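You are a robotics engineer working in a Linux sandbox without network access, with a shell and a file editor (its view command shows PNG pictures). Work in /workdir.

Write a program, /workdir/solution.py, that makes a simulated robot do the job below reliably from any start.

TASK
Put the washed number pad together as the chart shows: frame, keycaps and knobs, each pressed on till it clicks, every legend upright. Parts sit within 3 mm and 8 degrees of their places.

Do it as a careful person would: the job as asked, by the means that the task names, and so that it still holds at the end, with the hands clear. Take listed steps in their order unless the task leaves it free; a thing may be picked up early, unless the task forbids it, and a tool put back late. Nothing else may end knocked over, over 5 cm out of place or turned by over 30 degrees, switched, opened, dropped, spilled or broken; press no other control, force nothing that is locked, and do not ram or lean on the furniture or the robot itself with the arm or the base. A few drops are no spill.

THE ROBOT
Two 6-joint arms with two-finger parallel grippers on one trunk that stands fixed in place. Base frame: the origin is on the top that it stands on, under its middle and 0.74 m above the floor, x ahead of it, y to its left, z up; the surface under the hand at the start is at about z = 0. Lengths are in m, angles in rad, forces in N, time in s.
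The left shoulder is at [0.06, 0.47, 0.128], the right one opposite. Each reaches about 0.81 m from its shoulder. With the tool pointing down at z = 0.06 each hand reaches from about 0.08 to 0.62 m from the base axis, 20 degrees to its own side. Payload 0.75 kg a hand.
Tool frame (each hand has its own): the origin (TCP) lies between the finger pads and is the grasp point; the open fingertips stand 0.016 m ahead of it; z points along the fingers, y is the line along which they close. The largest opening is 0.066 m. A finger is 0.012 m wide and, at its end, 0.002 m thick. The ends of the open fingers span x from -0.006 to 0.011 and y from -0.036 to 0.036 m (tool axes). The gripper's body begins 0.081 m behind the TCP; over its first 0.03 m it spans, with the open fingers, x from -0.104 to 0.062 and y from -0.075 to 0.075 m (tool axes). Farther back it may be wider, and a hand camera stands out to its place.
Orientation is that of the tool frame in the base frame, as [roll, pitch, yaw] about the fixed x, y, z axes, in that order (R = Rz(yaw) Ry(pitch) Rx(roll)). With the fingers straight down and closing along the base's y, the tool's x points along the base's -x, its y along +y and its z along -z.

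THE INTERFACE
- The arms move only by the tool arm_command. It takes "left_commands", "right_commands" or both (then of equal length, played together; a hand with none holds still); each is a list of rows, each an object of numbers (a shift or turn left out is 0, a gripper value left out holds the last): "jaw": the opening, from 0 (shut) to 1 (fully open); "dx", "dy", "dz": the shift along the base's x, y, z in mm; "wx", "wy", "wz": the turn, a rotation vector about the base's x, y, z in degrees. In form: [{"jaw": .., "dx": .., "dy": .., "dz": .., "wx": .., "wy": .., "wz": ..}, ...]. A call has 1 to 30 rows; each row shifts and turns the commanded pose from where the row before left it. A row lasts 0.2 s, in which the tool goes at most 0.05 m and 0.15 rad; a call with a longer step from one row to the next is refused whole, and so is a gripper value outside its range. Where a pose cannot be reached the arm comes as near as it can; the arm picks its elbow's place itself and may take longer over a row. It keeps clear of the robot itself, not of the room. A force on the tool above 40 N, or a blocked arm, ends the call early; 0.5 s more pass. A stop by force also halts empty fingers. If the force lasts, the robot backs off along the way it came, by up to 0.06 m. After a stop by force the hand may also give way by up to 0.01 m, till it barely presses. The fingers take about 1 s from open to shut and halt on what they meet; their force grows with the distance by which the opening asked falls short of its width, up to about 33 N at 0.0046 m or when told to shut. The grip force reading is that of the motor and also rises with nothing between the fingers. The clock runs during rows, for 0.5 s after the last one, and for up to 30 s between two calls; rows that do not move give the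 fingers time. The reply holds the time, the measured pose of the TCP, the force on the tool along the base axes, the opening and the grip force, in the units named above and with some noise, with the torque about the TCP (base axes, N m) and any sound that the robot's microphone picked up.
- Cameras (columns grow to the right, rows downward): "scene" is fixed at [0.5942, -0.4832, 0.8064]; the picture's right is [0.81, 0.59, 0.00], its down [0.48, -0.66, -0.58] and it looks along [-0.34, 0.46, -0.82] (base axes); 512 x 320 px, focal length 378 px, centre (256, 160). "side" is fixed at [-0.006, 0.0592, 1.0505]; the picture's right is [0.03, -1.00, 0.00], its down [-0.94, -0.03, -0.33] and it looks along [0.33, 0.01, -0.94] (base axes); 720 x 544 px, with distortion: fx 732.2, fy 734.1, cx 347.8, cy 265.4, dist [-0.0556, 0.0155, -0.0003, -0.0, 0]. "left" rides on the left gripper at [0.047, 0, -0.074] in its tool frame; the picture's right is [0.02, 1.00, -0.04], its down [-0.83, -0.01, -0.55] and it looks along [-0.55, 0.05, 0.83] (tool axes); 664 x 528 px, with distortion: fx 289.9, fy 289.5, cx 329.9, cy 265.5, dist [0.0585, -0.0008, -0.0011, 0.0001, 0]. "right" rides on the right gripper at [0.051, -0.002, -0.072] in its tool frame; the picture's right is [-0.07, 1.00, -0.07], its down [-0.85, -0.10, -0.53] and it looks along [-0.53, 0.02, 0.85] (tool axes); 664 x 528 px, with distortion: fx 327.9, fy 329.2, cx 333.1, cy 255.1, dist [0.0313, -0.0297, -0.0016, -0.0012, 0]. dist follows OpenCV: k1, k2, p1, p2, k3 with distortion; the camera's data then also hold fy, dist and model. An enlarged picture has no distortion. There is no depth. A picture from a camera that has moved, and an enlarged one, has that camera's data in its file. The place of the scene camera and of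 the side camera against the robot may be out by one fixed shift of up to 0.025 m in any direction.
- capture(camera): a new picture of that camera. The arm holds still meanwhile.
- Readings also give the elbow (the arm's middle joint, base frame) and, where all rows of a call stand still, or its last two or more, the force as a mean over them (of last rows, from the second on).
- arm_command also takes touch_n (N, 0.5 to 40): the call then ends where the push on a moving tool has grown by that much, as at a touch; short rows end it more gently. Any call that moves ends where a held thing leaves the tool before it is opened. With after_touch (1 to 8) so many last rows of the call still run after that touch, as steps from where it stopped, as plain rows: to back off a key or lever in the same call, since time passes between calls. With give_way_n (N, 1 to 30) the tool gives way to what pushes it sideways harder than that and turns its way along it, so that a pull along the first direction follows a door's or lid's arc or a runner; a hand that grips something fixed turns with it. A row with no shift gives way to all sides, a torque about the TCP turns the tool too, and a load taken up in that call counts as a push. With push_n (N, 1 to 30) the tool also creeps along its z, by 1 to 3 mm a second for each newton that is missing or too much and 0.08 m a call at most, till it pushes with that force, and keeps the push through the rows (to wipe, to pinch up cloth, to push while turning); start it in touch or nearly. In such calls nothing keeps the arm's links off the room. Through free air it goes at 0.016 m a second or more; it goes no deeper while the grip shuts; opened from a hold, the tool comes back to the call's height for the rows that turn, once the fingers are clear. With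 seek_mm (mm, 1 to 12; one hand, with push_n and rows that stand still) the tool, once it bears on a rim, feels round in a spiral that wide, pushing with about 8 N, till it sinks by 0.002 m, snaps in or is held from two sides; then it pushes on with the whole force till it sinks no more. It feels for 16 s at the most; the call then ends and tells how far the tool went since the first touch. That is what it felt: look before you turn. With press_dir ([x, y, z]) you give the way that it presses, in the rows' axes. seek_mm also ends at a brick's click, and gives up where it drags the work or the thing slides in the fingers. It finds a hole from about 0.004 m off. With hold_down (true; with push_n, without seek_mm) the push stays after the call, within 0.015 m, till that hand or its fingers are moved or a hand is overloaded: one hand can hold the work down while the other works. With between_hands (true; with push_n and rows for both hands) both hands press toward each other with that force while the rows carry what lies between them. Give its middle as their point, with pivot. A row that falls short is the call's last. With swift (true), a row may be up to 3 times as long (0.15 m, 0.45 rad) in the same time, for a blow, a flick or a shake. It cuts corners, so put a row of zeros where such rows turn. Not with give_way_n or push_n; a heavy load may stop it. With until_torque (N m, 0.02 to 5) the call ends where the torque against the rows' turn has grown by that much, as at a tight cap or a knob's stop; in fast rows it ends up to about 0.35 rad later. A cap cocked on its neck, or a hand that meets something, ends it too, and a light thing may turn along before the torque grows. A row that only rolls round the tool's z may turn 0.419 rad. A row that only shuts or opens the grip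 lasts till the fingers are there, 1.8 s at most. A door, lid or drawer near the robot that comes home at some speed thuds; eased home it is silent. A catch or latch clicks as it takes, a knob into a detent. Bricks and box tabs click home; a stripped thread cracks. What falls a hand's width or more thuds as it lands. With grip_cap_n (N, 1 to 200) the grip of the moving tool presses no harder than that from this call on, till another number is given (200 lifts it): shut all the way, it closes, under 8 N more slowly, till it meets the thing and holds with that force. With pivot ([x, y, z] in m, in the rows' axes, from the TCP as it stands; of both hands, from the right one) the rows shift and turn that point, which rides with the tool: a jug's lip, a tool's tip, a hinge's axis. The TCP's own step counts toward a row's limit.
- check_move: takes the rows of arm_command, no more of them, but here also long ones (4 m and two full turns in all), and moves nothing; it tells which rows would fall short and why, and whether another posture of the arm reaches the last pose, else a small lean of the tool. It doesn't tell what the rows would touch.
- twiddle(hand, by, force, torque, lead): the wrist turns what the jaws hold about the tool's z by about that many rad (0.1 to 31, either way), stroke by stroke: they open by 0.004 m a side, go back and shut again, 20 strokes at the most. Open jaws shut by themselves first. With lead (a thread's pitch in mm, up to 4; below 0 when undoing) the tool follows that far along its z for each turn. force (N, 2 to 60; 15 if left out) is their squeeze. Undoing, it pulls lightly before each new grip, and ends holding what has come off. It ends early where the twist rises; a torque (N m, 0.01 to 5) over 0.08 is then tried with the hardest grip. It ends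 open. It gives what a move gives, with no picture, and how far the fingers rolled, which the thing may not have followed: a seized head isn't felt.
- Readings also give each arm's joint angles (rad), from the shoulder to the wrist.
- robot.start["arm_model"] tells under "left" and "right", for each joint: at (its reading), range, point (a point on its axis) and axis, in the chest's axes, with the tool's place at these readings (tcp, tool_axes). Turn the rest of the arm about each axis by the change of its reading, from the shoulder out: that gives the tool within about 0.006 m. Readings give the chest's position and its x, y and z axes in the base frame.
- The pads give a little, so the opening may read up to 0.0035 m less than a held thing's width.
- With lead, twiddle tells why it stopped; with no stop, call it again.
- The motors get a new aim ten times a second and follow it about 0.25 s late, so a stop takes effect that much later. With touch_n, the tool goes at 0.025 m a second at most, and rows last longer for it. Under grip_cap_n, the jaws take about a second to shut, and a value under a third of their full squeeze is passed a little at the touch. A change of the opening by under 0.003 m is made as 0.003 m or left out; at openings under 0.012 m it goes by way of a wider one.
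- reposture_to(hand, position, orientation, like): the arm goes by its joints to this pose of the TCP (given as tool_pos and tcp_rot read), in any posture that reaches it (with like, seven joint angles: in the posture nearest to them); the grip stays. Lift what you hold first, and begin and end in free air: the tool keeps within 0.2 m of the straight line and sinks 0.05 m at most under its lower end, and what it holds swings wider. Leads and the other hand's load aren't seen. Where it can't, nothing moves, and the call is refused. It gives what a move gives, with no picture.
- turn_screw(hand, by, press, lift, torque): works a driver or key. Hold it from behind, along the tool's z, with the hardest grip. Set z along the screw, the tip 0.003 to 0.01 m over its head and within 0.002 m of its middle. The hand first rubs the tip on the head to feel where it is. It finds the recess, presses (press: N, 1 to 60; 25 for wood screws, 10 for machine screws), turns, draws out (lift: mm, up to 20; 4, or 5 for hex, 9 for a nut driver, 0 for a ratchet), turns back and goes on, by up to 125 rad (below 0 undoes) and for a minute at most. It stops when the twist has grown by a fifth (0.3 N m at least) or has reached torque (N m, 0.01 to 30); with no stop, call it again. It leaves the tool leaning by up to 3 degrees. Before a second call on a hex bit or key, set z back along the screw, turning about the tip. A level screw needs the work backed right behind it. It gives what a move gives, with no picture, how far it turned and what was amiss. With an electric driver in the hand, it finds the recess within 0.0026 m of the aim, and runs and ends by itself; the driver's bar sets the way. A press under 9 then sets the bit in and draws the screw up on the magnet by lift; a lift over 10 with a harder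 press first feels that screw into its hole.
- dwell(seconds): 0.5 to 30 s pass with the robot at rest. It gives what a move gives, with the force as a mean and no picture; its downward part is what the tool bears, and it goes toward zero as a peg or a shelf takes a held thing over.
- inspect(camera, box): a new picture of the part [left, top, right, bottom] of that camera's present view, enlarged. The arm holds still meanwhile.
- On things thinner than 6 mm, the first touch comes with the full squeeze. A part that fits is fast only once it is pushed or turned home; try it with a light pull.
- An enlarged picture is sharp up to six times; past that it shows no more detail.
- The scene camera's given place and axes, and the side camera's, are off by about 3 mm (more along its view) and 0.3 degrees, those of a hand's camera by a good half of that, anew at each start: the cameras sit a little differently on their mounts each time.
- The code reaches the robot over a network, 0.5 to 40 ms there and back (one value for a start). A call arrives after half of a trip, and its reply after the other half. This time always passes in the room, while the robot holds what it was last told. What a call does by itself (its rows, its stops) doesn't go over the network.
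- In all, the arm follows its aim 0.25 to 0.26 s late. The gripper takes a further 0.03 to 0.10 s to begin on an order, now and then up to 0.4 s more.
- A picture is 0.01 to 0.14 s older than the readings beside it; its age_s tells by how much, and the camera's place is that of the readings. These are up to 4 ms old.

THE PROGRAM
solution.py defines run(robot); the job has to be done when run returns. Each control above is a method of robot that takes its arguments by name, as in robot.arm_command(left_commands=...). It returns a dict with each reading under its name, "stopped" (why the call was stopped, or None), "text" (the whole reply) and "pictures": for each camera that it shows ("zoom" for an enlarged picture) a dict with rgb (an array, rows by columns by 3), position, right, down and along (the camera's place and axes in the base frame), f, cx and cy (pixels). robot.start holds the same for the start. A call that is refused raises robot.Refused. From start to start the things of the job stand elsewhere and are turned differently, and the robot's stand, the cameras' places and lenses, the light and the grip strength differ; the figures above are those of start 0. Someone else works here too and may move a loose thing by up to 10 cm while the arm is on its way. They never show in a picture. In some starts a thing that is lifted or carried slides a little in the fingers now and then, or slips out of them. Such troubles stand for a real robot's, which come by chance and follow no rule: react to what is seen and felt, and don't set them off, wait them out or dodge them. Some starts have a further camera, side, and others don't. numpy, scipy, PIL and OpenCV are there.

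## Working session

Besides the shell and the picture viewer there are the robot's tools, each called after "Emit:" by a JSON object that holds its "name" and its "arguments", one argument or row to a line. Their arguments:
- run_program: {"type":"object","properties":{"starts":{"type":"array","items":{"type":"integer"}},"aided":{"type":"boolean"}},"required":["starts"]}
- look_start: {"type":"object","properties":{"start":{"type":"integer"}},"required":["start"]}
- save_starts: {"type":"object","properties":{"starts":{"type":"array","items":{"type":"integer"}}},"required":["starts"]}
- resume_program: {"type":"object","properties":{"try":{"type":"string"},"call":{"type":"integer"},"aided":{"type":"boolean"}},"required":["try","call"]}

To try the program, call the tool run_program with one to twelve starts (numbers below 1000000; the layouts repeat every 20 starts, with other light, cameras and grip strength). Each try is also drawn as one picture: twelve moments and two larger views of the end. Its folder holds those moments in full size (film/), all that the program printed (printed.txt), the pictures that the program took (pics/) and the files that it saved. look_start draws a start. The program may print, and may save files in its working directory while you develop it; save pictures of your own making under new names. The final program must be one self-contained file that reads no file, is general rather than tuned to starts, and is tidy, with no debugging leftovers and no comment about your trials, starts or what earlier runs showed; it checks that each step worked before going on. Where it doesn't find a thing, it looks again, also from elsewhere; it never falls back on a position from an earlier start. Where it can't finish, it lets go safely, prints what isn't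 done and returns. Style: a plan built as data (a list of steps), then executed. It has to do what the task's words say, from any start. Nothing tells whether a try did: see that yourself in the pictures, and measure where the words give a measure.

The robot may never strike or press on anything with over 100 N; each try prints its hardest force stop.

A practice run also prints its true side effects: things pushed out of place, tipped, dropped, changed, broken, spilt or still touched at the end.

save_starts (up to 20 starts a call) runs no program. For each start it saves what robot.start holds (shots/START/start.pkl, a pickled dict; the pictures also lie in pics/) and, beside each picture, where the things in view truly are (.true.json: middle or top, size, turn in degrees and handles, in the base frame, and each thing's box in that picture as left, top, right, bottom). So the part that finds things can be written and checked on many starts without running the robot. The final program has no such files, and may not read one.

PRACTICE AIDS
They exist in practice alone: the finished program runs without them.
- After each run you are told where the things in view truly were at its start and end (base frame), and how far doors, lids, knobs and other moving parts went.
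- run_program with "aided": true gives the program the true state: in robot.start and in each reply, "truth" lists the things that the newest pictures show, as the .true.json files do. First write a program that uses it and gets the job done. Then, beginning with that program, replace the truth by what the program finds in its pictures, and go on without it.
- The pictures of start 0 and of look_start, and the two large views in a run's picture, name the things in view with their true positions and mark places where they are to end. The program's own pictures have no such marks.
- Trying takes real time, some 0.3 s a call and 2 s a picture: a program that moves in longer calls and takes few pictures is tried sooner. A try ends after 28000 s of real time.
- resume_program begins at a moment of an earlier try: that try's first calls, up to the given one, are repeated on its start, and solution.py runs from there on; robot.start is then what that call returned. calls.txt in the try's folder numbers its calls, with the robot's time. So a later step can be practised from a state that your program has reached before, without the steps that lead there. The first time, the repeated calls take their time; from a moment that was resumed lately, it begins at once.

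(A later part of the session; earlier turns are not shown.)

```bash
cd /workdir && cat src/c_view.py; cat dev/dbg.py dev/x8.py dev/x12.py dev/resume.py dev/n.sh dev/p.sh
```

```text
# ---------------------------------------------------------------- fitting edge models to pictures

class Shape:
    """Edges, each with the normals of the two faces that meet in it, and blocks that may hide them."""

    def __init__(self):
        self.ends, self.faces, self.smooth = np.zeros((0, 2, 3)), np.zeros((0, 2, 3)), np.zeros(0, bool)
        self.blocks = np.zeros((0, 2, 4, 3))

    def add(self, a, b, face=UP, other=UP, smooth=False):
        a, b, face, other = np.broadcast_arrays(a, b, face, other)
        self.ends = np.r_[self.ends, np.stack([a, b], 1)]
        self.faces = np.r_[self.faces, np.stack([face, other], 1)]
        self.smooth = np.r_[self.smooth, np.full(len(a), smooth)]
        return self

    def loop(self, points):
        return self.add(points, np.roll(points, -1, 0))

    def wall(self, low, high, smooth=False):
        """The wall between two loops: anticlockwise round a solid, clockwise round a hole."""
        out = unit(np.cross(np.roll(low, -1, 0) - low, high - low))
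        self.add(high, np.roll(high, -1, 0), out, UP).add(low, np.roll(low, -1, 0), out, -UP)
        return self.add(low, high, out, np.roll(out, 1, 0), smooth)

    def block(self, low, high):
        self.blocks = np.r_[self.blocks, [[low, high]]]
        return self

    def join(self, other, offset):
        self.blocks = np.r_[self.blocks, other.blocks + offset]
        return self.add(*np.swapaxes(other.ends + offset, 0, 1), *np.swapaxes(other.faces, 0, 1), other.smooth)

    def hides(self, points, eye):
        low, high = self.blocks[:, 0], self.blocks[:, 1]
        sides = unit(np.cross(np.roll(low, -1, 1) - low, high - low))
        normals = np.concatenate([sides, np.broadcast_to([-UP, UP], (len(low), 2, 3))], 1)
        levels = (normals * np.concatenate([low, low[:, :1], high[:, :1]], 1)).sum(2) - 0.15 * MM
        rates = normals @ (eye - points).T + 1e-12
        crossings = (levels[..., None] - normals @ points.T) / rates
        return (np.where(rates < 0, crossings, 0).max(1, initial=0) < np.where(rates > 0, crossings, 1).min(1)).any(0)

    def seen_from(self, eye):
        front = (self.faces * unit(eye - self.ends.mean(1))[:, None]).sum(2) > 0
        return self.ends[np.where(self.smooth, front[:, 0] != front[:, 1], front.any(1))]


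class View:
    """An undistorted picture. `pose` is its camera's; `clear` marks the pixels that the hand doesn't hide."""

    def __init__(self, picture, camera):
        self.raw, self.pose = np.asarray(picture["rgb"]), camera
        self.f, self.c = picture["f"], np.array([picture["cx"], picture["cy"]])
        self.clear = np.ones(self.raw.shape[:2], np.uint8)

    @property
    def rgb(self):
        return cv2.GaussianBlur(self.raw.astype(np.float32), (0, 0), 0.7)

    @cached_property
    def tone(self):
        return np.sqrt(self.rgb + 4)

    def project(self, points):
        X = act(inv(self.pose), points)
        return X[..., :2] / np.maximum(X[..., 2:], 1e-3) * self.f + self.c

    def rays(self, pixels):
        xy = (np.asarray(pixels, float) - self.c) / self.f
        return np.concatenate([xy, np.ones_like(xy[..., :1])], -1) @ self.pose[:3, :3].T

    def on_plane(self, pixels, z):
        rays = self.rays(pixels)
        return self.pose[:3, 3] + rays * (z - self.pose[2, 3]) / np.minimum(rays[..., 2:], -1e-3)

    def hide(self, points):
        hull = cv2.convexHull(np.clip(self.project(points), -2e4, 2e4).astype(np.int32))
        cv2.fillConvexPoly(self.clear, hull, 0)

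    def shows(self, points):
        return sample(self.clear, self.project(points).reshape(1, -1, 2), cv2.BORDER_CONSTANT)[0] > 0

    def flat(self, T, half, size):
        """The square of that half width in the xy plane of T, as seen from straight above."""
        u = ((np.arange(size) + 0.5) / size * 2 - 1) * half
        x, y = np.meshgrid(u, -u)
        return sample(self.tone, self.project(act(T, np.dstack([x, y, 0 * x])))) ** 2 - 4

    def pieces(self, shape, T, length):
        """The edges of a shape that show here, cut into pieces about that many pixels long."""
        eye = act(inv(T), self.pose[:3, 3])
        ends = shape.seen_from(eye)
        px = self.project(act(T, ends))
        count = np.clip(np.round(norm(px[:, 1] - px[:, 0]) / length), 1, 80).astype(int)
        edge = np.repeat(np.arange(len(ends)), count)
        index = np.concatenate([np.arange(n) for n in count])
        u = (index[:, None] + [0.1, 0.9]) / count[edge, None]
        cut = ends[edge, :1] + u[..., None] * (ends[edge, 1:] - ends[edge, :1])
        return cut[self.shows(act(T, cut)).reshape(-1, 2).all(1) & ~shape.hides(cut.mean(1), eye)]

    def edges_near(self, px, reach):
        """Looks across each piece for an edge: its place, its normal and its strength."""
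        along = px[:, 1] - px[:, 0]
        normal = unit(along)[:, ::-1] * [1, -1]
        steps = np.arange(-reach - 2, reach + 3)
        across = steps[None, :, None] * normal[:, None]
        profile = np.mean([sample(self.tone, (px[:, 0] + u * along)[:, None] + across)
                           for u in np.linspace(0, 1, 9)], 0)
        slope = norm(profile[:, 2:] - profile[:, :-2])
        left, mid, right = slope[:, :-2], slope[:, 1:-1], slope[:, 2:]
        merit = np.sqrt(mid) * (mid >= left) * (mid >= right) / (1 + (steps[2:-2] / reach) ** 2)
        best = np.arange(len(px)), merit.argmax(1)
        bend = np.minimum(left[best] - 2 * mid[best] + right[best], -1e-6)
        offset = best[1] - reach + np.clip(0.5 * (left[best] - right[best]) / bend, -1, 1)
        return px.mean(1) + offset[:, None] * normal, normal, mid[best] * (merit[best] > 0)

    def agreement(self, shape, T):
        """How closely and plainly the shape's edges show, from 0 to 1."""
        px = self.project(act(T, self.pieces(shape, T, 18)))
        if not len(px):
            return 0.0
        at, _, strength = self.edges_near(px, 3)
        return np.average(np.exp(-norm(px.mean(1) - at) ** 2 / 2) * strength ** 2 / (strength ** 2 + 0.1),
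                          weights=norm(px[:, 1] - px[:, 0]))


def sample(image, pixels, border=cv2.BORDER_REPLICATE):
    pixels = np.clip(pixels, -3e4, 3e4).astype(np.float32)
    return cv2.remap(image, pixels[..., 0], pixels[..., 1], cv2.INTER_LINEAR, borderMode=border)


def nudged(T, x):
    return T @ pose(rot(x[3:]), x[:3])


def doubts(tilt):
    return np.array([0.005, 0.005, 0.005, tilt, tilt, 0.1])


def fit(views, shape, T, spread, reaches=(8, 4, 2, 2), prior=None):
    """Moves a shape onto the edges in the views.

    `spread` says how far the pose may be off `prior` (x, y, z and three turns, in its own axes).
    Returns the pose and the share of the shape's edges that was found.
    """
    prior = T if prior is None else prior
    share = 0.0
    for reach in reaches:
        marks = []
        for view in views:
            cut = view.pieces(shape, T, 18)
            if len(cut):
                edges = view.edges_near(view.project(act(T, cut)), reach)
                marks.append((view, cut.mean(1), *edges, norm(cut[:, 1] - cut[:, 0])))
        if not marks:
            return T, 0.0
        strength, length = (np.concatenate([mark[k] for mark in marks]) for k in (4, 5))
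        pixel = norm(T[:3, 3] - views[0].pose[:3, 3]) / views[0].f
        trust = np.minimum(strength / 0.4, 1) ** 2 * np.minimum(length / (10 * pixel), 1)

        def misses(T):
            off = inv(prior) @ T
            edges = [((view.project(act(T, P)) - at) * normal).sum(1) for view, P, at, normal, *_ in marks]
            return np.concatenate(edges + [np.r_[off[:3, 3], rotvec(off[:3, :3])] / spread])

        for scale in (0.6, 0.35, 0.25, 0.25):
            miss = misses(T)
            J = np.array([misses(nudged(T, d)) - miss for d in np.eye(6) * 1e-6]).T / 1e-6
            weight = np.r_[trust / (1 + (miss[:-6] / (scale * reach)) ** 2), np.ones(6)]
            T = nudged(T, -np.linalg.solve(J.T * weight @ J, J.T * weight @ miss))
        found = (abs(misses(T)[:-6]) < 0.6 * reach) & (strength > 0.12)
        share = length[found].sum() / max(length.sum(), 1.2 * norm(np.ptp(shape.ends, axis=(0, 1))) / 2)
    return T, share


def hunt(view, shape, poses, radius, grain=0.45 * MM):
    """Slides the outline of each pose over the picture. Returns (score, shift in pixels, pose), best first."""
    depth = act(inv(view.pose), act(poses[0], shape.ends.mean((0, 1))))[2]
    k = min(1.0, depth / view.f / grain)
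    small = cv2.GaussianBlur(cv2.resize(view.tone, None, fx=k, fy=k, interpolation=cv2.INTER_AREA), (0, 0), 0.8)
    r = int(radius * view.f * k / depth) + 1
    gx, gy = (np.pad(cv2.Sobel(small, -1, *d, ksize=1), ((r + 2,) * 2, (r + 2,) * 2, (0, 0))) for d in ((1, 0), (0, 1)))
    found = []
    for T in poses:
        px = (view.project(act(T, view.pieces(shape, T, 22 / k))) + 0.5) * k - 0.5
        score, total = np.zeros((2 * r + 1, 2 * r + 1), np.float32), 1e-6
        for a, b in px:
            length = float(norm(b - a))
            spots = np.round(np.linspace(a, b, int(length / 4) + 2)).astype(int) + 2
            sx, sy = (sum(g[y:y + 2 * r + 1, x:x + 2 * r + 1] for x, y in spots) for g in (gx, gy))
            tx, ty = (float(t) / len(spots) for t in unit(b - a))
            power = cv2.transform((sx * ty - sy * tx) ** 2, np.ones((1, 3))) ** 0.5
            score += length * power / (power + 0.35)
            total += length
        _, best, _, at = cv2.minMaxLoc(score)
        found.append((best / total, (np.array(at) - r) / k, T))
    return sorted(found, key=lambda item: -item[0])


def slid(view, T, pixels, height=0.0):
    """The pose moved level so that its point at that height shifts by so many pixels."""
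    point = act(T, [0, 0, height])
    return shift(*(view.on_plane(view.project(point) + pixels, point[2]) - point)) @ T


def farther(view, T, factor, height):
    return shift(*(factor - 1) * (act(T, height * UP) - view.pose[:3, 3])) @ T


def at_height(view, T, z, height):
    """The pose moved to that z along the line of sight to its point at that height."""
    top = act(T, height * UP)
    return shift(*(view.on_plane(view.project(top), top[2] + z - T[2, 3]) - top)) @ T


def locate(view, shape, T, yaws, radius, depth_doubt=0.0, tilt_doubt=0.01):
    """Finds a shape within `radius` of T, turned by one of `yaws`. Returns its pose and the share of edges found."""
    middle, size = shape.ends.mean((0, 1))[2], norm(shape.ends).max()
    depths = 1 + 0.04 * np.arange(-round(depth_doubt / 0.04), round(depth_doubt / 0.04) + 1)
    grain = np.clip(radius / 30, 0.45 * MM, max(size / 70, 0.6 * MM))
    rough = hunt(view, shape, [farther(view, turned(T, a), d, middle) for a in yaws for d in depths], radius, grain)
    results = []
    for _, pixels, T in rough[:3]:
        T = slid(view, T, pixels, middle)
        near = [farther(view, turned(T, a * DEG), d, middle) for a in (-2, 0, 2) for d in (0.96, 0.98, 1, 1.02, 1.04)]
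        _, pixels, T = hunt(view, shape, near, 3 * grain, 0.6 * grain)[0]
        reach = int(np.clip((0.4 * MM + size / 80) * view.f / norm(T[:3, 3] - view.pose[:3, 3]), 2, 9))
        reaches = [max(2, reach // n) for n in (1, 2, 3)]
        results.append(fit([view], shape, slid(view, T, pixels, middle), doubts(tilt_doubt), reaches))
        if results[-1][1] > 0.8:
            break
    return max(results, key=lambda result: result[1])


# ---- development layer
import zlib, pickle, time, traceback
class Spy:
    def __init__(s,robot):
        s._r=robot; s.start=robot.start; s.Refused=robot.Refused; s.log=[]; s.n=0; s.truth=robot.start.get('truth'); s.tag=None; s.f=open('notes.txt','w')
    def __getattr__(s,name):
        def call(**k):
            r=getattr(s._r,name)(**k); s.n+=1
            if r.get('truth'): s.truth=r['truth']
            extra=[l for l in r['text'].split('\n') if not l.startswith(('t:','left_','right_','chest','taken','stops so far','head pan')) and 'joints allow' not in l and 'times;' not in l]
            if (extra or r['stopped']) and not (name=='check_move' and 'short' not in r['text']): note('  ',name,r['stopped'],extra)
            s.log.append(dict(n=s.n,name=name,tag=s.tag,args=k,read={a:b for a,b in r.items() if a not in('pictures','truth')},pic={c:{a:b for a,b in p.items() if a!='rgb'} for c,p in r.get('pictures',{}).items()}))
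            return r
        return call
    def thing(s,name): return [t for t in s.truth if t['name'].startswith(name)][0]
def fmt(a):
    if isinstance(a,np.ndarray): return '['+' '.join('%.1f'%v for v in a.ravel())+']'
    return '%.2f'%a if isinstance(a,(float,np.floating)) else str(a)
def note(*a): SPY.f.write('[%d] '%SPY.n+' '.join(map(fmt,a))+'\n'); SPY.f.flush()
def six(T): return np.r_[T[:3,3]/MM,rotvec(T[:3,:3])/DEG]
_look=Arm.picture
def look(self,*a,**k):
    v=_look(self,*a,**k); v.entry=SPY.log[-1]; v.entry.update(pose=v.pose.copy(),tool=self.tool(),q=self.joints()-self.offsets,lens=self.lens.copy(),arm=self.name,gap=self.gap(),fits=[]); return v
Arm.picture=look
_fit=fit
def fit(views,shape,T,*a,**k):
    T,share=_fit(views,shape,T,*a,**k)
    for v in views: v.entry['fits'].append((dict(vars(shape)),T,share)); v.entry['clear']=zlib.compress(v.clear.tobytes()); v.entry['pose']=v.pose.copy()
    return T,share
_settle=Arm.settle
def settle(self,T,*a,**k):
    n=SPY.n; p=k.get('point',TIP); b=self.miss(T,p); _settle(self,T,*a,**k); note('    settle',b/MM,'->',self.miss(T,p)/MM,rotvec(T[:3,:3]@self.tool()[:3,:3].T)/DEG,SPY.n-n)
Arm.settle=settle
_run=run
def run(robot):
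    global SPY
    SPY=Spy(robot); t0=time.time()
    try: _run(SPY)
    except Exception: note(traceback.format_exc()); print(traceback.format_exc()[-600:])
    note('real',time.time()-t0,'cpu',time.process_time())
    dump()
_ls=least_squares
def least_squares(*a,**k):
    r=_ls(*a,**k); note('cal',r.x[:12]/DEG,r.x[12:15]/MM,r.x[15]/DEG,r.x[16]*100,'n',(len(r.fun)-12)//6,'rms',r.fun[12:].reshape(-1,6).std(0)); return r
LAST=[0]
_locate=locate
def locate(view,shape,T,*a,**k):
    P,s=_locate(view,shape,T,*a,**k)
    LAST[0]=s
    if SPY.tag is None and s<.8: note('   loc',len(shape.ends),s,six(inv(T)@P))
    return P,s
_print=print
def print(*a): note('!!',*a)
def wrapm(cls,name,pre=None,post=None):
    f=getattr(cls,name)
    def g(self,*a,**k):
        if pre: pre(self,*a)
        r=f(self,*a,**k)
        if post: post(self,r,*a)
        return r
    setattr(cls,name,g)
def _job(s,*a):
    global JOB; JOB=s; s.cur=None
wrapm(Job,'survey',_job)
def dump(): pickle.dump(dict(log=SPY.log,start={k:v for k,v in SPY.start.items() if k!='pictures'}),open('log.pkl','wb'))
def _mount(s,n): SPY.tag=n; s.cur=s.parts[n]; note('=====',n,'t',time.process_time())
wrapm(Job,'mount',_mount)
def _stock0(s,V):
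    s._tag=SPY.tag; SPY.tag='quiet'
    for v in V: v.entry.update(pose=v.pose.copy(),tag='tile' if s._tag is None else 'tile%d'%SPY.n,tint=v.arm.table_tint,unit=s.unit,table=s.room.table,room=dict(vars(s.room)))
def _stock1(s,r,V):
    SPY.tag=s._tag; note('stock missing',[p.name for p in s.loose() if p.pose is None],'s',s.unit/MM)
    for v in V: v.entry['fits']=[]
wrapm(Job,'take_stock',_stock0,_stock1)
wrapm(Job,'choose',None,lambda s,r,p:note('choose',r[0].arm.name,'at',p.pose[:3,3]/MM,'pt',act(r[0].tool,TIP)/MM,'lean %d'%(r[0].lean/DEG),'cost',r[0].take_cost,r[0].seat_cost,None if r[1] is None else r[1][:2,3]/MM))
def rel(arm): return six(inv(JOB.cur.seat(JOB.room.pad,0)@pose(rz(JOB.held.seat_turn)))@arm.tool()@inv(JOB.held.tool))
def force(arm): return rz(-arm.joints()[0])@arm.read('wrist_force')
wrapm(Arm,'bear',None,lambda s,r,T,f,*a:note('    bear',f,rz(-s.joints()[0])@-s.miss(T)/MM,'F',force(s)))
wrapm(Arm,'press',None,lambda s,r,T,f,*a:note('    pressed',rz(-s.joints()[0])@-s.miss(T)/MM,'F',force(s),'drift',s.drift/DEG))
wrapm(Arm,'open_to',None,lambda s,r,g:note('    gap',g/MM,s.gap()/MM))
wrapm(Job,'on_seat',None,lambda s,r,p,T,*a:note('  on_seat',r,six(inv(p.seat(s.room.pad,0))@T)*np.r_[[MM/s.unit]*3,1,1,1]))
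def _see0(s,arm,p,*a): s._was=p.pose
wrapm(Job,'see',_see0,lambda s,r,arm,p,*a:note('   see',r,six(inv(s._was)@p.pose),'share',LAST[0]))
def _pad0(s,*a): s._was=s.room.pad
wrapm(Job,'see_pad',_pad0,lambda s,r,*a:note('   pad',r,six(inv(s._was)@s.room.pad),'share',LAST[0]))
wrapm(Job,'see_in_hand',None,lambda s,r,p,g:note('   held',act(g.tool,TIP)/MM,'roll',g.tool[2,1]/DEG))
def _lg(s,g):
    if isinstance(s.cur,Cap) and s.cur.fast:
        try: s.see_in_hand(s.cur,g)
        except Trouble: pass
wrapm(Job,'let_go',_lg)
def _chk(s,n): SPY.tag='check'; note('===== check t',time.process_time())
wrapm(Job,'check',_chk)
wrapm(Job,'finish',None,lambda s,r:_print('not fast',[p.name for p in s.parts.values() if not p.fast]))
Job.TRIES=4
_search=Job.search
def search(s,p):
    try: _search(s,p)
    except Trouble: raise RuntimeError('lost '+p.name)
Job.search=search
def run(robot):
    J=restore(robot); arm=J.arms[1]; T0=arm.tool(); tip=act(T0,TIP); x=unit(T0[:3,0]*(1-UP)); y=unit(T0[:3,1]*(1-UP))
    def rep(s): print(s,(act(arm.tool(),TIP)-tip)@np.array([x,y,UP]).T/MM,rotvec(arm.tool()[:3,:3]@T0[:3,:3].T)@np.array([x,y,UP]).T/DEG,'roll',arm.tool()[2,1]/DEG,arm.read('wrist_force'),arm.gap()/MM)
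    rep('start'); arm.picture((0,0),1,None); arm.look(tip+ring(.015),None); robot.inspect(camera='scene',box=[236,60,364,140])
    for a in (6,-6,6,-6,0):
        arm.line(shift(z=6*MM)@pose(rot(y*a*DEG),tip)@shift(*-tip)@T0); rep(a); arm.look(tip+ring(.03),None)
def restore(robot):
    import pickle
    S=pickle.loads(base64.b85decode(STATE)); now=robot.start
    robot.start=dict(S['start'],pictures={c:dict(o,rgb=np.zeros(o['rgb'],np.uint8)) for c,o in S['optics'].items()})
    J=Job(robot); _job(J); J.unit=S['unit']; vars(J.room).update(S['room'])
    for a,d in zip(J.arms,S['arms']): vars(a).update(d)
    r=robot.dwell(seconds=.5)
    for a in J.arms: a.reading=r
    J.parts={p.name:p for p in [Frame(J.unit), *(Cap(key, J.unit) for key in KEYS), *(Knob(name, J.unit) for name in SHAFTS)]}
    for n,(T,s,f) in S['parts'].items(): p=J.parts[n]; p.pose,p.seated,p.fast=T,s,f
    J.parked={a for a in J.arms if a.name in S['parked']}
    return J
#!/bin/bash
# n.sh RUN [grep -v pattern]
sed -e 's/arm_command stopped in row.*limit at \([0-9]*\) N.*measured one'"'"'/STOP \1/' -e 's/arm_command None //' -e 's/   */ /g' /workdir/runs/$1/notes.txt | grep -v -E "${2:-zzzz}|\[.head pan[^h]*$" | cut -c1-150
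#!/bin/bash
# p.sh RUN PART [max lines]
bash /workdir/dev/n.sh $1 check_move | awk -v p="===== $2 t" '/=====/{on=index($0,p)} on' | head -${3:-70}
```

```bash
cd /workdir/dev && bash p.sh 023_start30 frame 130
```

```text
[115] ===== frame t 40.60
[115] choose left at [330.0 108.0 -2.5] pt [-42.1 23.9 1.0] lean 0 cost 0.00 1.02 None
[121] see True [-2.0 2.3 1.8 -0.1 0.1 0.6] share 0.98
[124] settle [-1.2 0.5 -1.0] -> [0.3 0.3 -0.0] [-0.0 0.2 -0.3] 1
[125] gap 0.00 7.80
[126] see True [0.5 -0.1 0.4 -0.0 0.0 -0.0] share 0.97
[126] held [-42.1 24.2 -0.1] roll -0.09
[132] see True [1.1 3.0 3.2 0.0 0.0 0.2] share 0.61
[132] held [-43.2 21.3 -3.3] roll -0.05
[133] pad True [0.4 0.6 0.9 -0.1 0.1 0.2] share 1.00
[136] settle [-2.0 1.9 -1.9] -> [-1.5 -0.6 -0.1] [-0.2 0.2 0.1] 2
[137] see True [0.6 0.6 4.3 0.0 -0.1 0.6] share 0.85
[137] held [-43.6 21.2 -7.5] roll -0.11
[138] pad True [-0.2 -0.2 -0.3 -0.0 -0.1 0.2] share 1.00
[146] settle [-2.1 0.2 -6.7] -> [-0.4 -1.1 0.1] [-0.3 0.2 -0.8] 8
[150] settle [-1.0 0.9 -7.0] -> [-1.1 1.0 -5.9] [0.6 0.5 -0.3] 3
[151] see True [0.6 2.1 5.7 0.0 -0.0 0.3] share 0.81
[151] held [-44.2 19.3 -13.2] roll -0.15
[152] pad True [-0.2 -1.6 0.2 -0.0 0.1 0.6] share 0.80
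[160] settle [-5.0 2.2 -14.2] -> [-5.2 1.6 -9.7] [3.1 1.9 -0.0] 8
[167] see True [-0.4 -0.1 2.0 -0.0 0.0 -0.4] share 0.70
[167] held [-43.9 19.1 -15.3] roll -0.11
[168] pad True [-4.5 -6.9 0.1 0.0 -0.0 0.6] share 1.00
[172] settle [-3.9 1.0 -3.5] -> [-1.7 -1.1 0.2] [0.9 0.4 -0.9] 3
[173] see True [-0.3 -0.8 -3.3 -0.0 -0.0 0.1] share 0.83
[173] held [-43.6 20.0 -12.0] roll -0.12
[174] pad True [-1.1 -1.3 -0.4 -0.0 0.0 1.1] share 0.83
[182] settle [-3.0 -0.1 1.2] -> [-1.4 -0.6 1.0] [0.6 0.2 -0.1] 8
[186] settle [-1.9 0.7 -5.9] -> [-2.1 0.5 -5.1] [1.5 0.8 -0.4] 3
[187] see True [-0.8 -1.5 -6.2 0.0 -0.0 -0.0] share 0.69
[187] held [-42.8 21.6 -5.8] roll -0.12
[188] pad True [-0.9 -1.1 0.1 -0.0 0.0 0.4] share 0.88
[196] settle [-2.2 0.6 -1.6] -> [-1.8 0.4 -2.0] [1.1 0.5 0.1] 8
[198] bear 2 [1.2 1.2 5.0] F [7.1 1.9 15.5]
[199] pressed [1.1 1.3 5.8] F [-12.8 1.6 -1.1] drift [-0.3 0.6 0.1 -0.2 0.3 0.2]
[206] see True [-0.2 -0.1 -1.9 -0.0 0.0 -0.3] share 0.64
[206] held [-42.7 21.5 -3.9] roll -0.12
[207] pad True [-1.5 -3.5 0.1 0.0 0.0 0.4] share 1.00
[208] settle [-1.0 -0.5 2.3] -> [-1.0 -0.5 2.3] [-0.1 0.1 -0.2] 0
[209] see True [0.1 0.1 0.9 -0.0 0.1 -0.1] share 0.67
[209] held [-42.8 21.3 -4.8] roll -0.06
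[210] pad True [-0.1 -0.0 -0.0 -0.0 0.0 -0.1] share 1.00
[214] settle [-1.3 -0.3 -0.5] -> [0.1 -0.2 -2.0] [-0.4 0.2 -0.8] 4
[216] settle [-0.4 0.7 -3.6] -> [-0.7 0.9 -1.4] [0.4 0.3 -0.1] 1
[217] see True [-0.4 -1.2 -5.2 0.0 0.1 0.6] share 0.91
[217] held [-42.2 22.9 0.2] roll 0.04
[218] pad True [-0.1 -0.0 -0.0 0.1 -0.1 0.8] share 0.95
[219] settle [0.2 0.7 0.7] -> [0.1 0.3 1.1] [0.1 0.2 0.2] 1
[221] bear 2 [-0.1 -0.0 -1.1] F [8.2 2.1 11.6]
[222] pressed [-0.2 -0.2 -1.1] F [1.0 1.9 1.4] drift [-0.3 0.1 0.6 -0.5 -0.1 0.5]
[223] gap 12.20 11.70
[226] pad True [0.4 -0.9 0.2 -0.2 0.2 -0.2] share 0.98
[227] see True [-0.8 0.4 -0.1 0.1 0.1 0.1] share 0.97
[227] on_seat True [-0.9 0.4 2.0 0.1 0.1 0.1]
[230] pad True [-1.7 0.3 0.8 0.3 0.2 0.0] share 0.83
[231] settle [0.9 -0.3 -1.5] -> [0.9 -0.3 -1.5] [-0.3 -0.4 0.1] 0
[233] bear 4 [-0.4 1.0 -0.7] F [1.7 0.6 7.3]
[234] bear 9 [-0.5 1.1 -0.8] F [-17.2 0.5 7.2]
[235] bear 14 [-0.5 1.1 -0.9] F [-16.2 1.0 12.5]
[236] ['heard: snap']
[236] bear 19 [-0.5 1.2 -1.1] F [15.2 1.6 25.3]
[237] pressed [-0.0 0.9 -1.1] F [17.0 0.6 2.7] drift [-0.2 -0.5 0.9 0.1 -0.7 -0.2]
[240] pad True [1.1 -0.5 -0.6 -0.5 -0.2 -0.0] share 0.98
[241] see True [-0.4 0.4 0.1 0.1 -0.0 0.1] share 0.86
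[241] on_seat True [-0.4 0.4 0.6 0.1 -0.0 0.1]
[1642] ===== frame t 249.02
```

```bash
cd /workdir/dev && for s in 20 24 26 27 28 29 30 31; do echo "-- $s"; bash n.sh 023_start$s | grep -E '!!|STOP|left the tool|pop' | head -14; done
```

```text
-- 20
[336] ['heard: pop']
[506] !! 8 doesn't go onto its seat
[670] !! 8 doesn't go onto its seat
[824] !! 8 doesn't go onto its seat
[980] !! 8 doesn't go onto its seat
[1080] !! the fingers don't get down beside 4
[1106] !! the fingers don't get down beside 4
[1264] !! 4 doesn't go onto its seat
[1284] !! the fingers don't get down beside 4
[1298] !! the fingers don't get down beside 5
[1312] !! the fingers don't get down beside 5
[1326] !! the fingers don't get down beside 5
[1340] !! the fingers don't get down beside 5
[1363] STOP 46]
-- 24
[351] !! 7 isn't where it was
[939] STOP 41]
[1258] !! The number pad is together.
-- 26
[282] ['heard: pop']
[723] STOP 40]
[723] !! the right arm stopped: stopped in row 4 (right hand): the force on the tool passed its limit at 40 N (the readings are from after the stop); 
[749] STOP 47]
[749] !! the right arm stopped: stopped in row 1 (right hand): the force on the tool passed its limit at 47 N (the readings are from after the stop); 
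[1078] !! The number pad is together.
-- 27
[254] !! / is turned otherwise than it seemed
[295] !! / is turned otherwise than it seemed
[437] STOP 40]
[1114] !! The number pad is together.
-- 28
[653] STOP 40]
[653] !! the left arm stopped: stopped in row 1 (left hand): the force on the tool passed its limit at 40 N (the readings are from after the stop); th
[699] STOP 40]
[718] STOP 40]
[947] STOP 40]
[1171] !! The number pad is together.
-- 29
[608] STOP 40]
[944] !! The number pad is together.
-- 30
[1063] !! Del isn't where it was
[1089] !! Del isn't where it was
[1137] STOP 40]
[1644] !! The number pad is together.
-- 31
[385] STOP 40]
[924] STOP 40]
[961] STOP 40]
[1107] !! The number pad is together.
```

```bash
cd /workdir/dev && cat show.py && python3 show.py 023_start30 3 520 n 126 132 137 151 167 217; bash n.sh 023_start26 check_move | awk -F'[][]' '$2>=245 && $2<=330' | head -90
```

```text
from t import *
# show.py RUN COLS WIDTH n n n ...  (n with suffix r = raw)
D=load(sys.argv[1]); E={e['n']:e for e in D['log']}; L=[]
for a in sys.argv[4:]:
    n=int(a.rstrip('r'))
    while 'p' not in E[n]: n-=1
    e=E[n]; v=mkview(e['p'],e.get('pose')); items=[]
    if e.get('fits') and not a.endswith('r'):
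        v.clear=np.frombuffer(zlib.decompress(e['clear']),np.uint8).reshape(v.clear.shape); last={}
        for d,T,sh in e['fits']:
            S=Shape(); S.__dict__.update(d); k=len(S.ends)
            if k not in last or sh>last[k][2]-.05: last[k]=(S,T,sh)
        items=[x[:2] for x in last.values()]
    im=draw(v,items,min(2.2,230/np.percentile(v.rgb,98))); cv2.putText(im,str(n),(5,28),0,1,(0,255,255),2); L.append(im)
w=int(sys.argv[3]); mont(L,int(sys.argv[2]),'/workdir/v/m.png',w,int(w*528/664))
[245] see True [-0.5 -0.2 -1.5 -0.3 0.1 -0.3] share 1.00
[245] on_seat True [-0.5 -0.2 5.3 -0.3 0.1 -0.3]
[245] ===== x t 56.25
[245] choose right at [456.3 -51.0 -3.6] pt [0.0 0.0 5.2] lean 10 cost 0.90 1.58 None
[250] see True [-5.1 1.3 -0.8 0.1 -0.2 -0.3] share 1.00
[254] settle [-0.3 0.5 -1.2] -> [0.8 0.0 0.1] [0.2 -0.2 0.2] 2
[255] gap 0.00 16.00
[256] see True [-0.0 -0.8 0.5 0.2 -0.2 -0.2] share 0.91
[256] held [1.0 0.2 4.1] roll -0.06
[262] see True [-0.1 0.0 0.4 -0.1 -0.1 0.0] share 1.00
[262] held [1.1 0.2 3.7] roll 0.04
[263] pad True [0.4 1.2 0.4 0.3 0.6 -0.2] share 0.90
[264] settle [0.3 -0.3 -0.8] -> [0.3 -0.3 -0.8] [0.3 0.2 -0.0] 0
[265] see True [0.0 -0.0 0.0 -0.1 -0.0 0.0] share 1.00
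[265] held [1.1 0.1 3.7] roll 0.18
[266] pad True [-0.5 -0.3 -0.2 0.1 -0.1 -0.1] share 0.92
[272] settle [-0.2 0.2 -7.6] -> [-0.4 0.7 1.0] [-0.2 0.1 -0.1] 6
[274] bear 4 [0.1 -0.4 0.3] F [11.4 -0.7 11.2]
[275] bear 9 [0.2 -0.5 0.3] F [7.3 -0.9 15.7]
[276] bear 14 [0.0 -0.4 0.2] F [-7.1 -1.5 12.6]
[277] ['heard: snap']
[277] bear 19 [-0.2 -0.3 -2.4] F [5.6 0.0 18.4]
[278] pressed [-0.4 -0.4 -2.1] F [15.1 0.5 1.5] drift [0.0 -0.3 -0.1 0.2 -0.1 -0.1]
[279] see True [0.0 0.1 0.1 -0.2 0.1 0.2] share 0.95
[279] held [1.0 0.1 3.7] roll 0.33
[280] gap 19.50 18.60
[282] ['heard: pop']
[283] pad True [2.0 1.4 1.3 -0.2 -0.2 1.3] share 0.88
[284] see True [0.3 -0.2 -3.1 -0.0 0.0 0.4] share 1.00
[284] on_seat True [0.3 -0.1 3.7 -0.0 0.0 0.4]
[284] ===== 7 t 61.36
[284] choose left at [208.5 4.0 -3.6] pt [0.0 0.0 4.5] lean 0 cost 0.00 0.64 None
[290] see True [0.5 -4.1 0.8 0.2 -0.1 -0.4] share 1.00
[293] settle [0.1 0.5 -3.6] -> [0.1 0.0 0.3] [-0.0 -0.2 0.2] 1
[294] gap 0.00 16.30
[295] see True [-0.3 0.0 0.4 -0.2 -0.1 -0.2] share 1.00
[295] held [-0.0 -0.2 3.2] roll 0.18
[301] see True [-0.0 -0.1 0.0 -0.1 -0.0 -0.1] share 1.00
[301] held [0.0 -0.2 3.2] roll 0.22
[302] pad True [-0.8 -2.2 -1.0 -0.2 -0.2 0.1] share 0.82
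[304] settle [-1.5 -1.8 0.4] -> [-0.2 0.1 -0.6] [-0.5 -0.2 -0.3] 1
[305] see True [0.0 0.0 -0.0 0.0 -0.0 -0.1] share 1.00
[305] held [0.0 -0.2 3.2] roll 0.24
[306] pad True [0.7 1.0 0.4 0.1 -0.1 -0.0] share 0.79
[307] settle [0.9 -0.3 -6.8] -> [0.4 0.3 -0.0] [-1.0 -0.6 -0.3] 1
[309] ['heard: snap']
[309] bear 4 [0.7 0.0 -2.4] F [-13.2 -0.7 3.2]
[310] pressed [0.7 0.0 -2.6] F [15.6 0.1 6.5] drift [0.0 -0.2 0.5 0.0 -0.5 -0.0]
[311] see True [-0.0 0.0 -0.1 -0.0 0.0 0.1] share 1.00
[311] held [0.0 -0.2 3.3] roll 0.20
[312] gap 19.80 19.80
[315] pad True [-0.4 -0.6 -0.3 0.0 0.4 0.2] share 0.81
[316] see True [0.5 1.0 -2.3 0.0 -0.1 0.2] share 1.00
[316] on_seat True [0.5 0.9 4.5 0.0 -0.1 0.2]
[316] ===== 8 t 66.59
[316] choose right at [243.2 -61.4 -3.6] pt [0.0 0.0 4.5] lean 0 cost 0.00 1.00 None
[321] see True [3.0 -4.3 -0.1 0.3 0.2 -0.6] share 1.00
[323] settle [-0.8 0.2 -0.6] -> [-0.8 0.2 -0.6] [0.1 0.1 0.2] 0
[324] gap 0.00 16.60
[325] see True [0.6 -0.1 0.4 0.0 0.2 0.2] share 1.00
[325] held [0.1 -0.4 3.8] roll -9.84
[330] see True [0.1 -0.6 -0.4 0.2 -0.0 1.2] share 0.90
[330] held [-0.0 0.1 4.2] roll -9.67Traceback (most recent call last):
  File "/workdir/dev/show.py", line 5, in <module>
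    n=int(a.rstrip('r'))
ValueError: invalid literal for int() with base 10: 'n'
```

View /workdir/v/m.png

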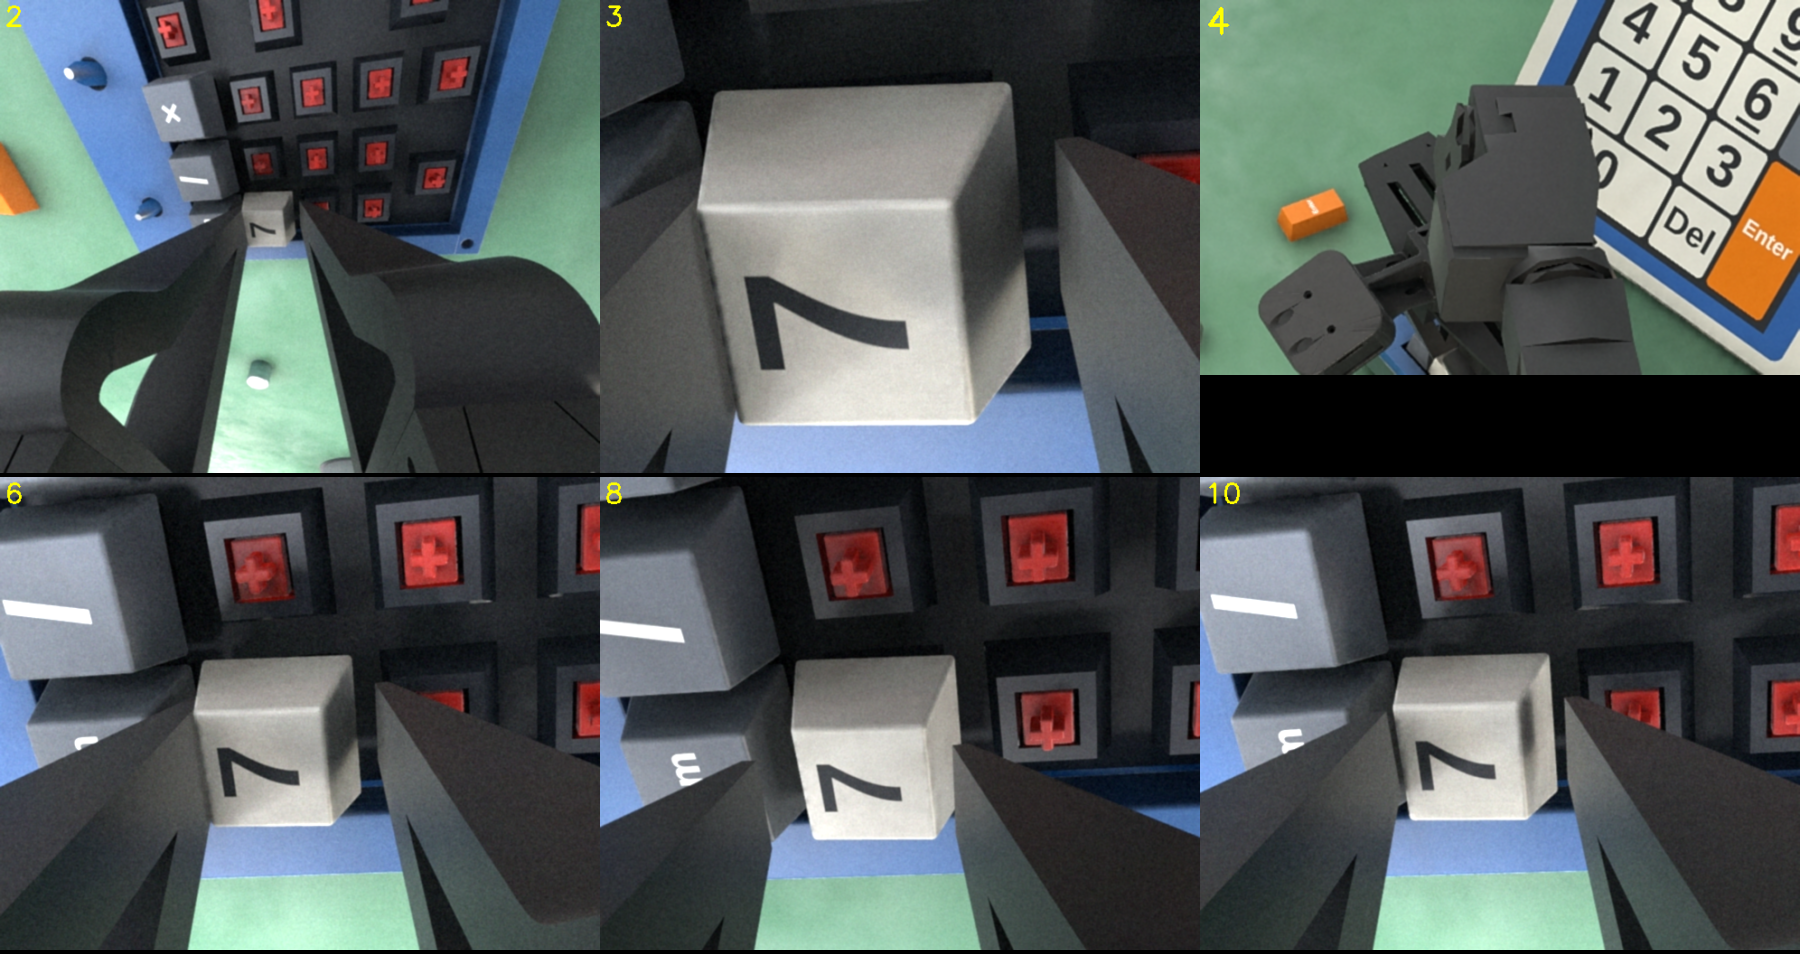

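```bash
cd /workdir/dev && python3 show.py 023_start30 3 520 126 132 137 151 167 217; bash n.sh 023_start26 check_move | grep -n -E "snap|pop|=====" | tr '\n' ' ' | sed -e "s/\['heard: //g" -e "s/'\]//g" -e 's/[0-9]*:\[/[/g' -e 's/ t [0-9.]*//g' -e 's/=====//g'; ls ../runs/023_start26 | head -20
```

```text
[115]  frame [166] snap [171]  Num [205] snap [212]  / [238] snap [245]  x [277] snap [282] pop [284]  7 [309] snap [316]  8 [337] snap [345]  9 [370] snap [379]  4 [408] snap [415]  5 [445] snap [454]  6 [478] snap [486]  1 [511] snap [518]  2 [558] snap [567]  3 [616] snap [624]  0 [647] snap [654]  Del [685] snap [693]  - [715] snap [727]  + [867] snap [875]  Enter [900] snap [909]  check [948]  Num [948]  / [948]  x [948]  7 [948]  8 [948]  9 [948]  4 [948]  5 [948]  6 [948]  1 [948]  2 [948]  3 [948]  0 [948]  Del [948]  - [948]  + [948]  Enter [948]  left knob [993] snap [998]  right knob [1062] snap [1067]  check [1076]  frame [1076]  left knob [1076]  right knob calls.txt
film
film.png
log.pkl
notes.txt
pics
printed.txt
solution.py
```

View /workdir/v/m.png

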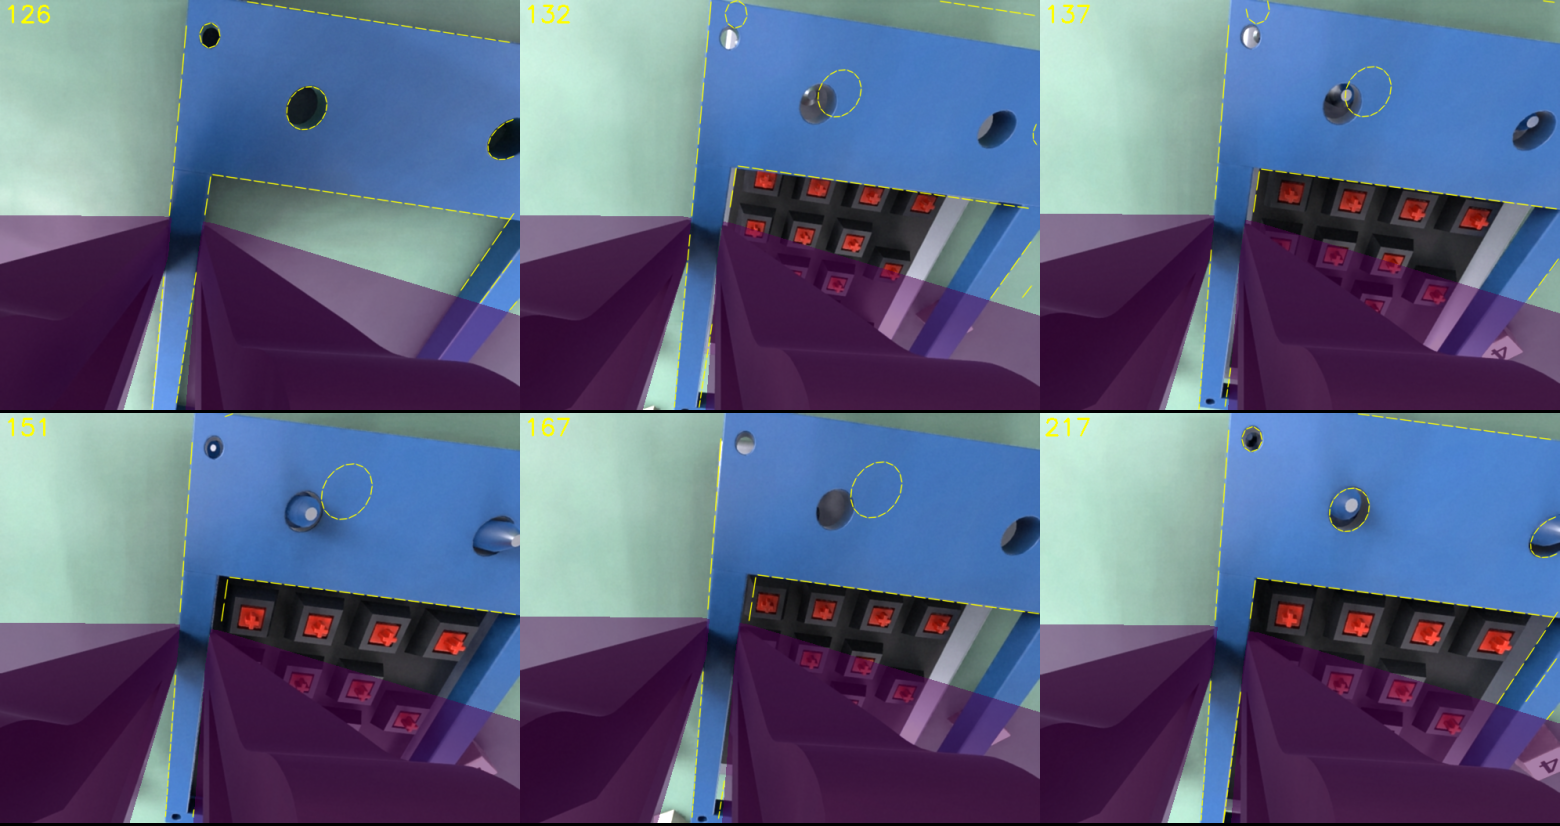

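```bash
cd /workdir/dev && for s in 24 26 27 29; do echo "-- $s"; bash n.sh 023_start$s check_move | tail -22 | grep on_seat; done; python3 show.py 023_start26 3 600 263r 279r 283r 284r 1069r 1070r; cat ../runs/023_start26/printed.txt | head; tail -3 ../runs/023_start26/calls.txt
```

```text
-- 24
[1243] on_seat True [-0.2 0.2 8.2 0.0 0.0 0.0]
[1252] on_seat True [-0.0 0.3 2.5 0.0 -0.1 0.0]
[1254] on_seat True [-0.0 0.8 2.7 0.0 0.0 0.0]
[1256] on_seat True [0.8 0.8 2.9 0.0 0.0 0.0]
-- 26
[1067] on_seat True [-0.3 0.1 9.0 0.0 0.0 0.0]
[1072] on_seat True [-0.8 -0.1 3.6 -0.1 -0.0 0.5]
[1074] on_seat True [-0.2 -0.0 9.0 0.0 0.0 0.0]
[1076] on_seat True [0.0 -0.1 8.9 0.0 0.0 0.0]
-- 27
[1103] on_seat True [0.2 0.6 8.2 0.0 0.0 0.0]
[1108] on_seat True [0.7 -0.3 2.6 -0.0 0.0 0.1]
[1110] on_seat True [0.5 -0.4 9.5 0.0 0.0 0.0]
[1112] on_seat True [0.2 -0.0 8.4 0.0 0.0 0.0]
-- 29
[933] on_seat True [-0.1 -0.0 9.0 0.0 0.0 0.0]
[938] on_seat True [-0.5 1.0 3.4 -0.1 0.1 0.1]
[940] on_seat True [0.5 0.1 5.1 0.0 0.0 0.0]
[942] on_seat True [0.4 -0.0 7.2 0.0 0.0 0.0]
not fast []
1076 1357.3 s inspect
1077 1357.5 s check_move
1078 1361.0 s arm_command
```

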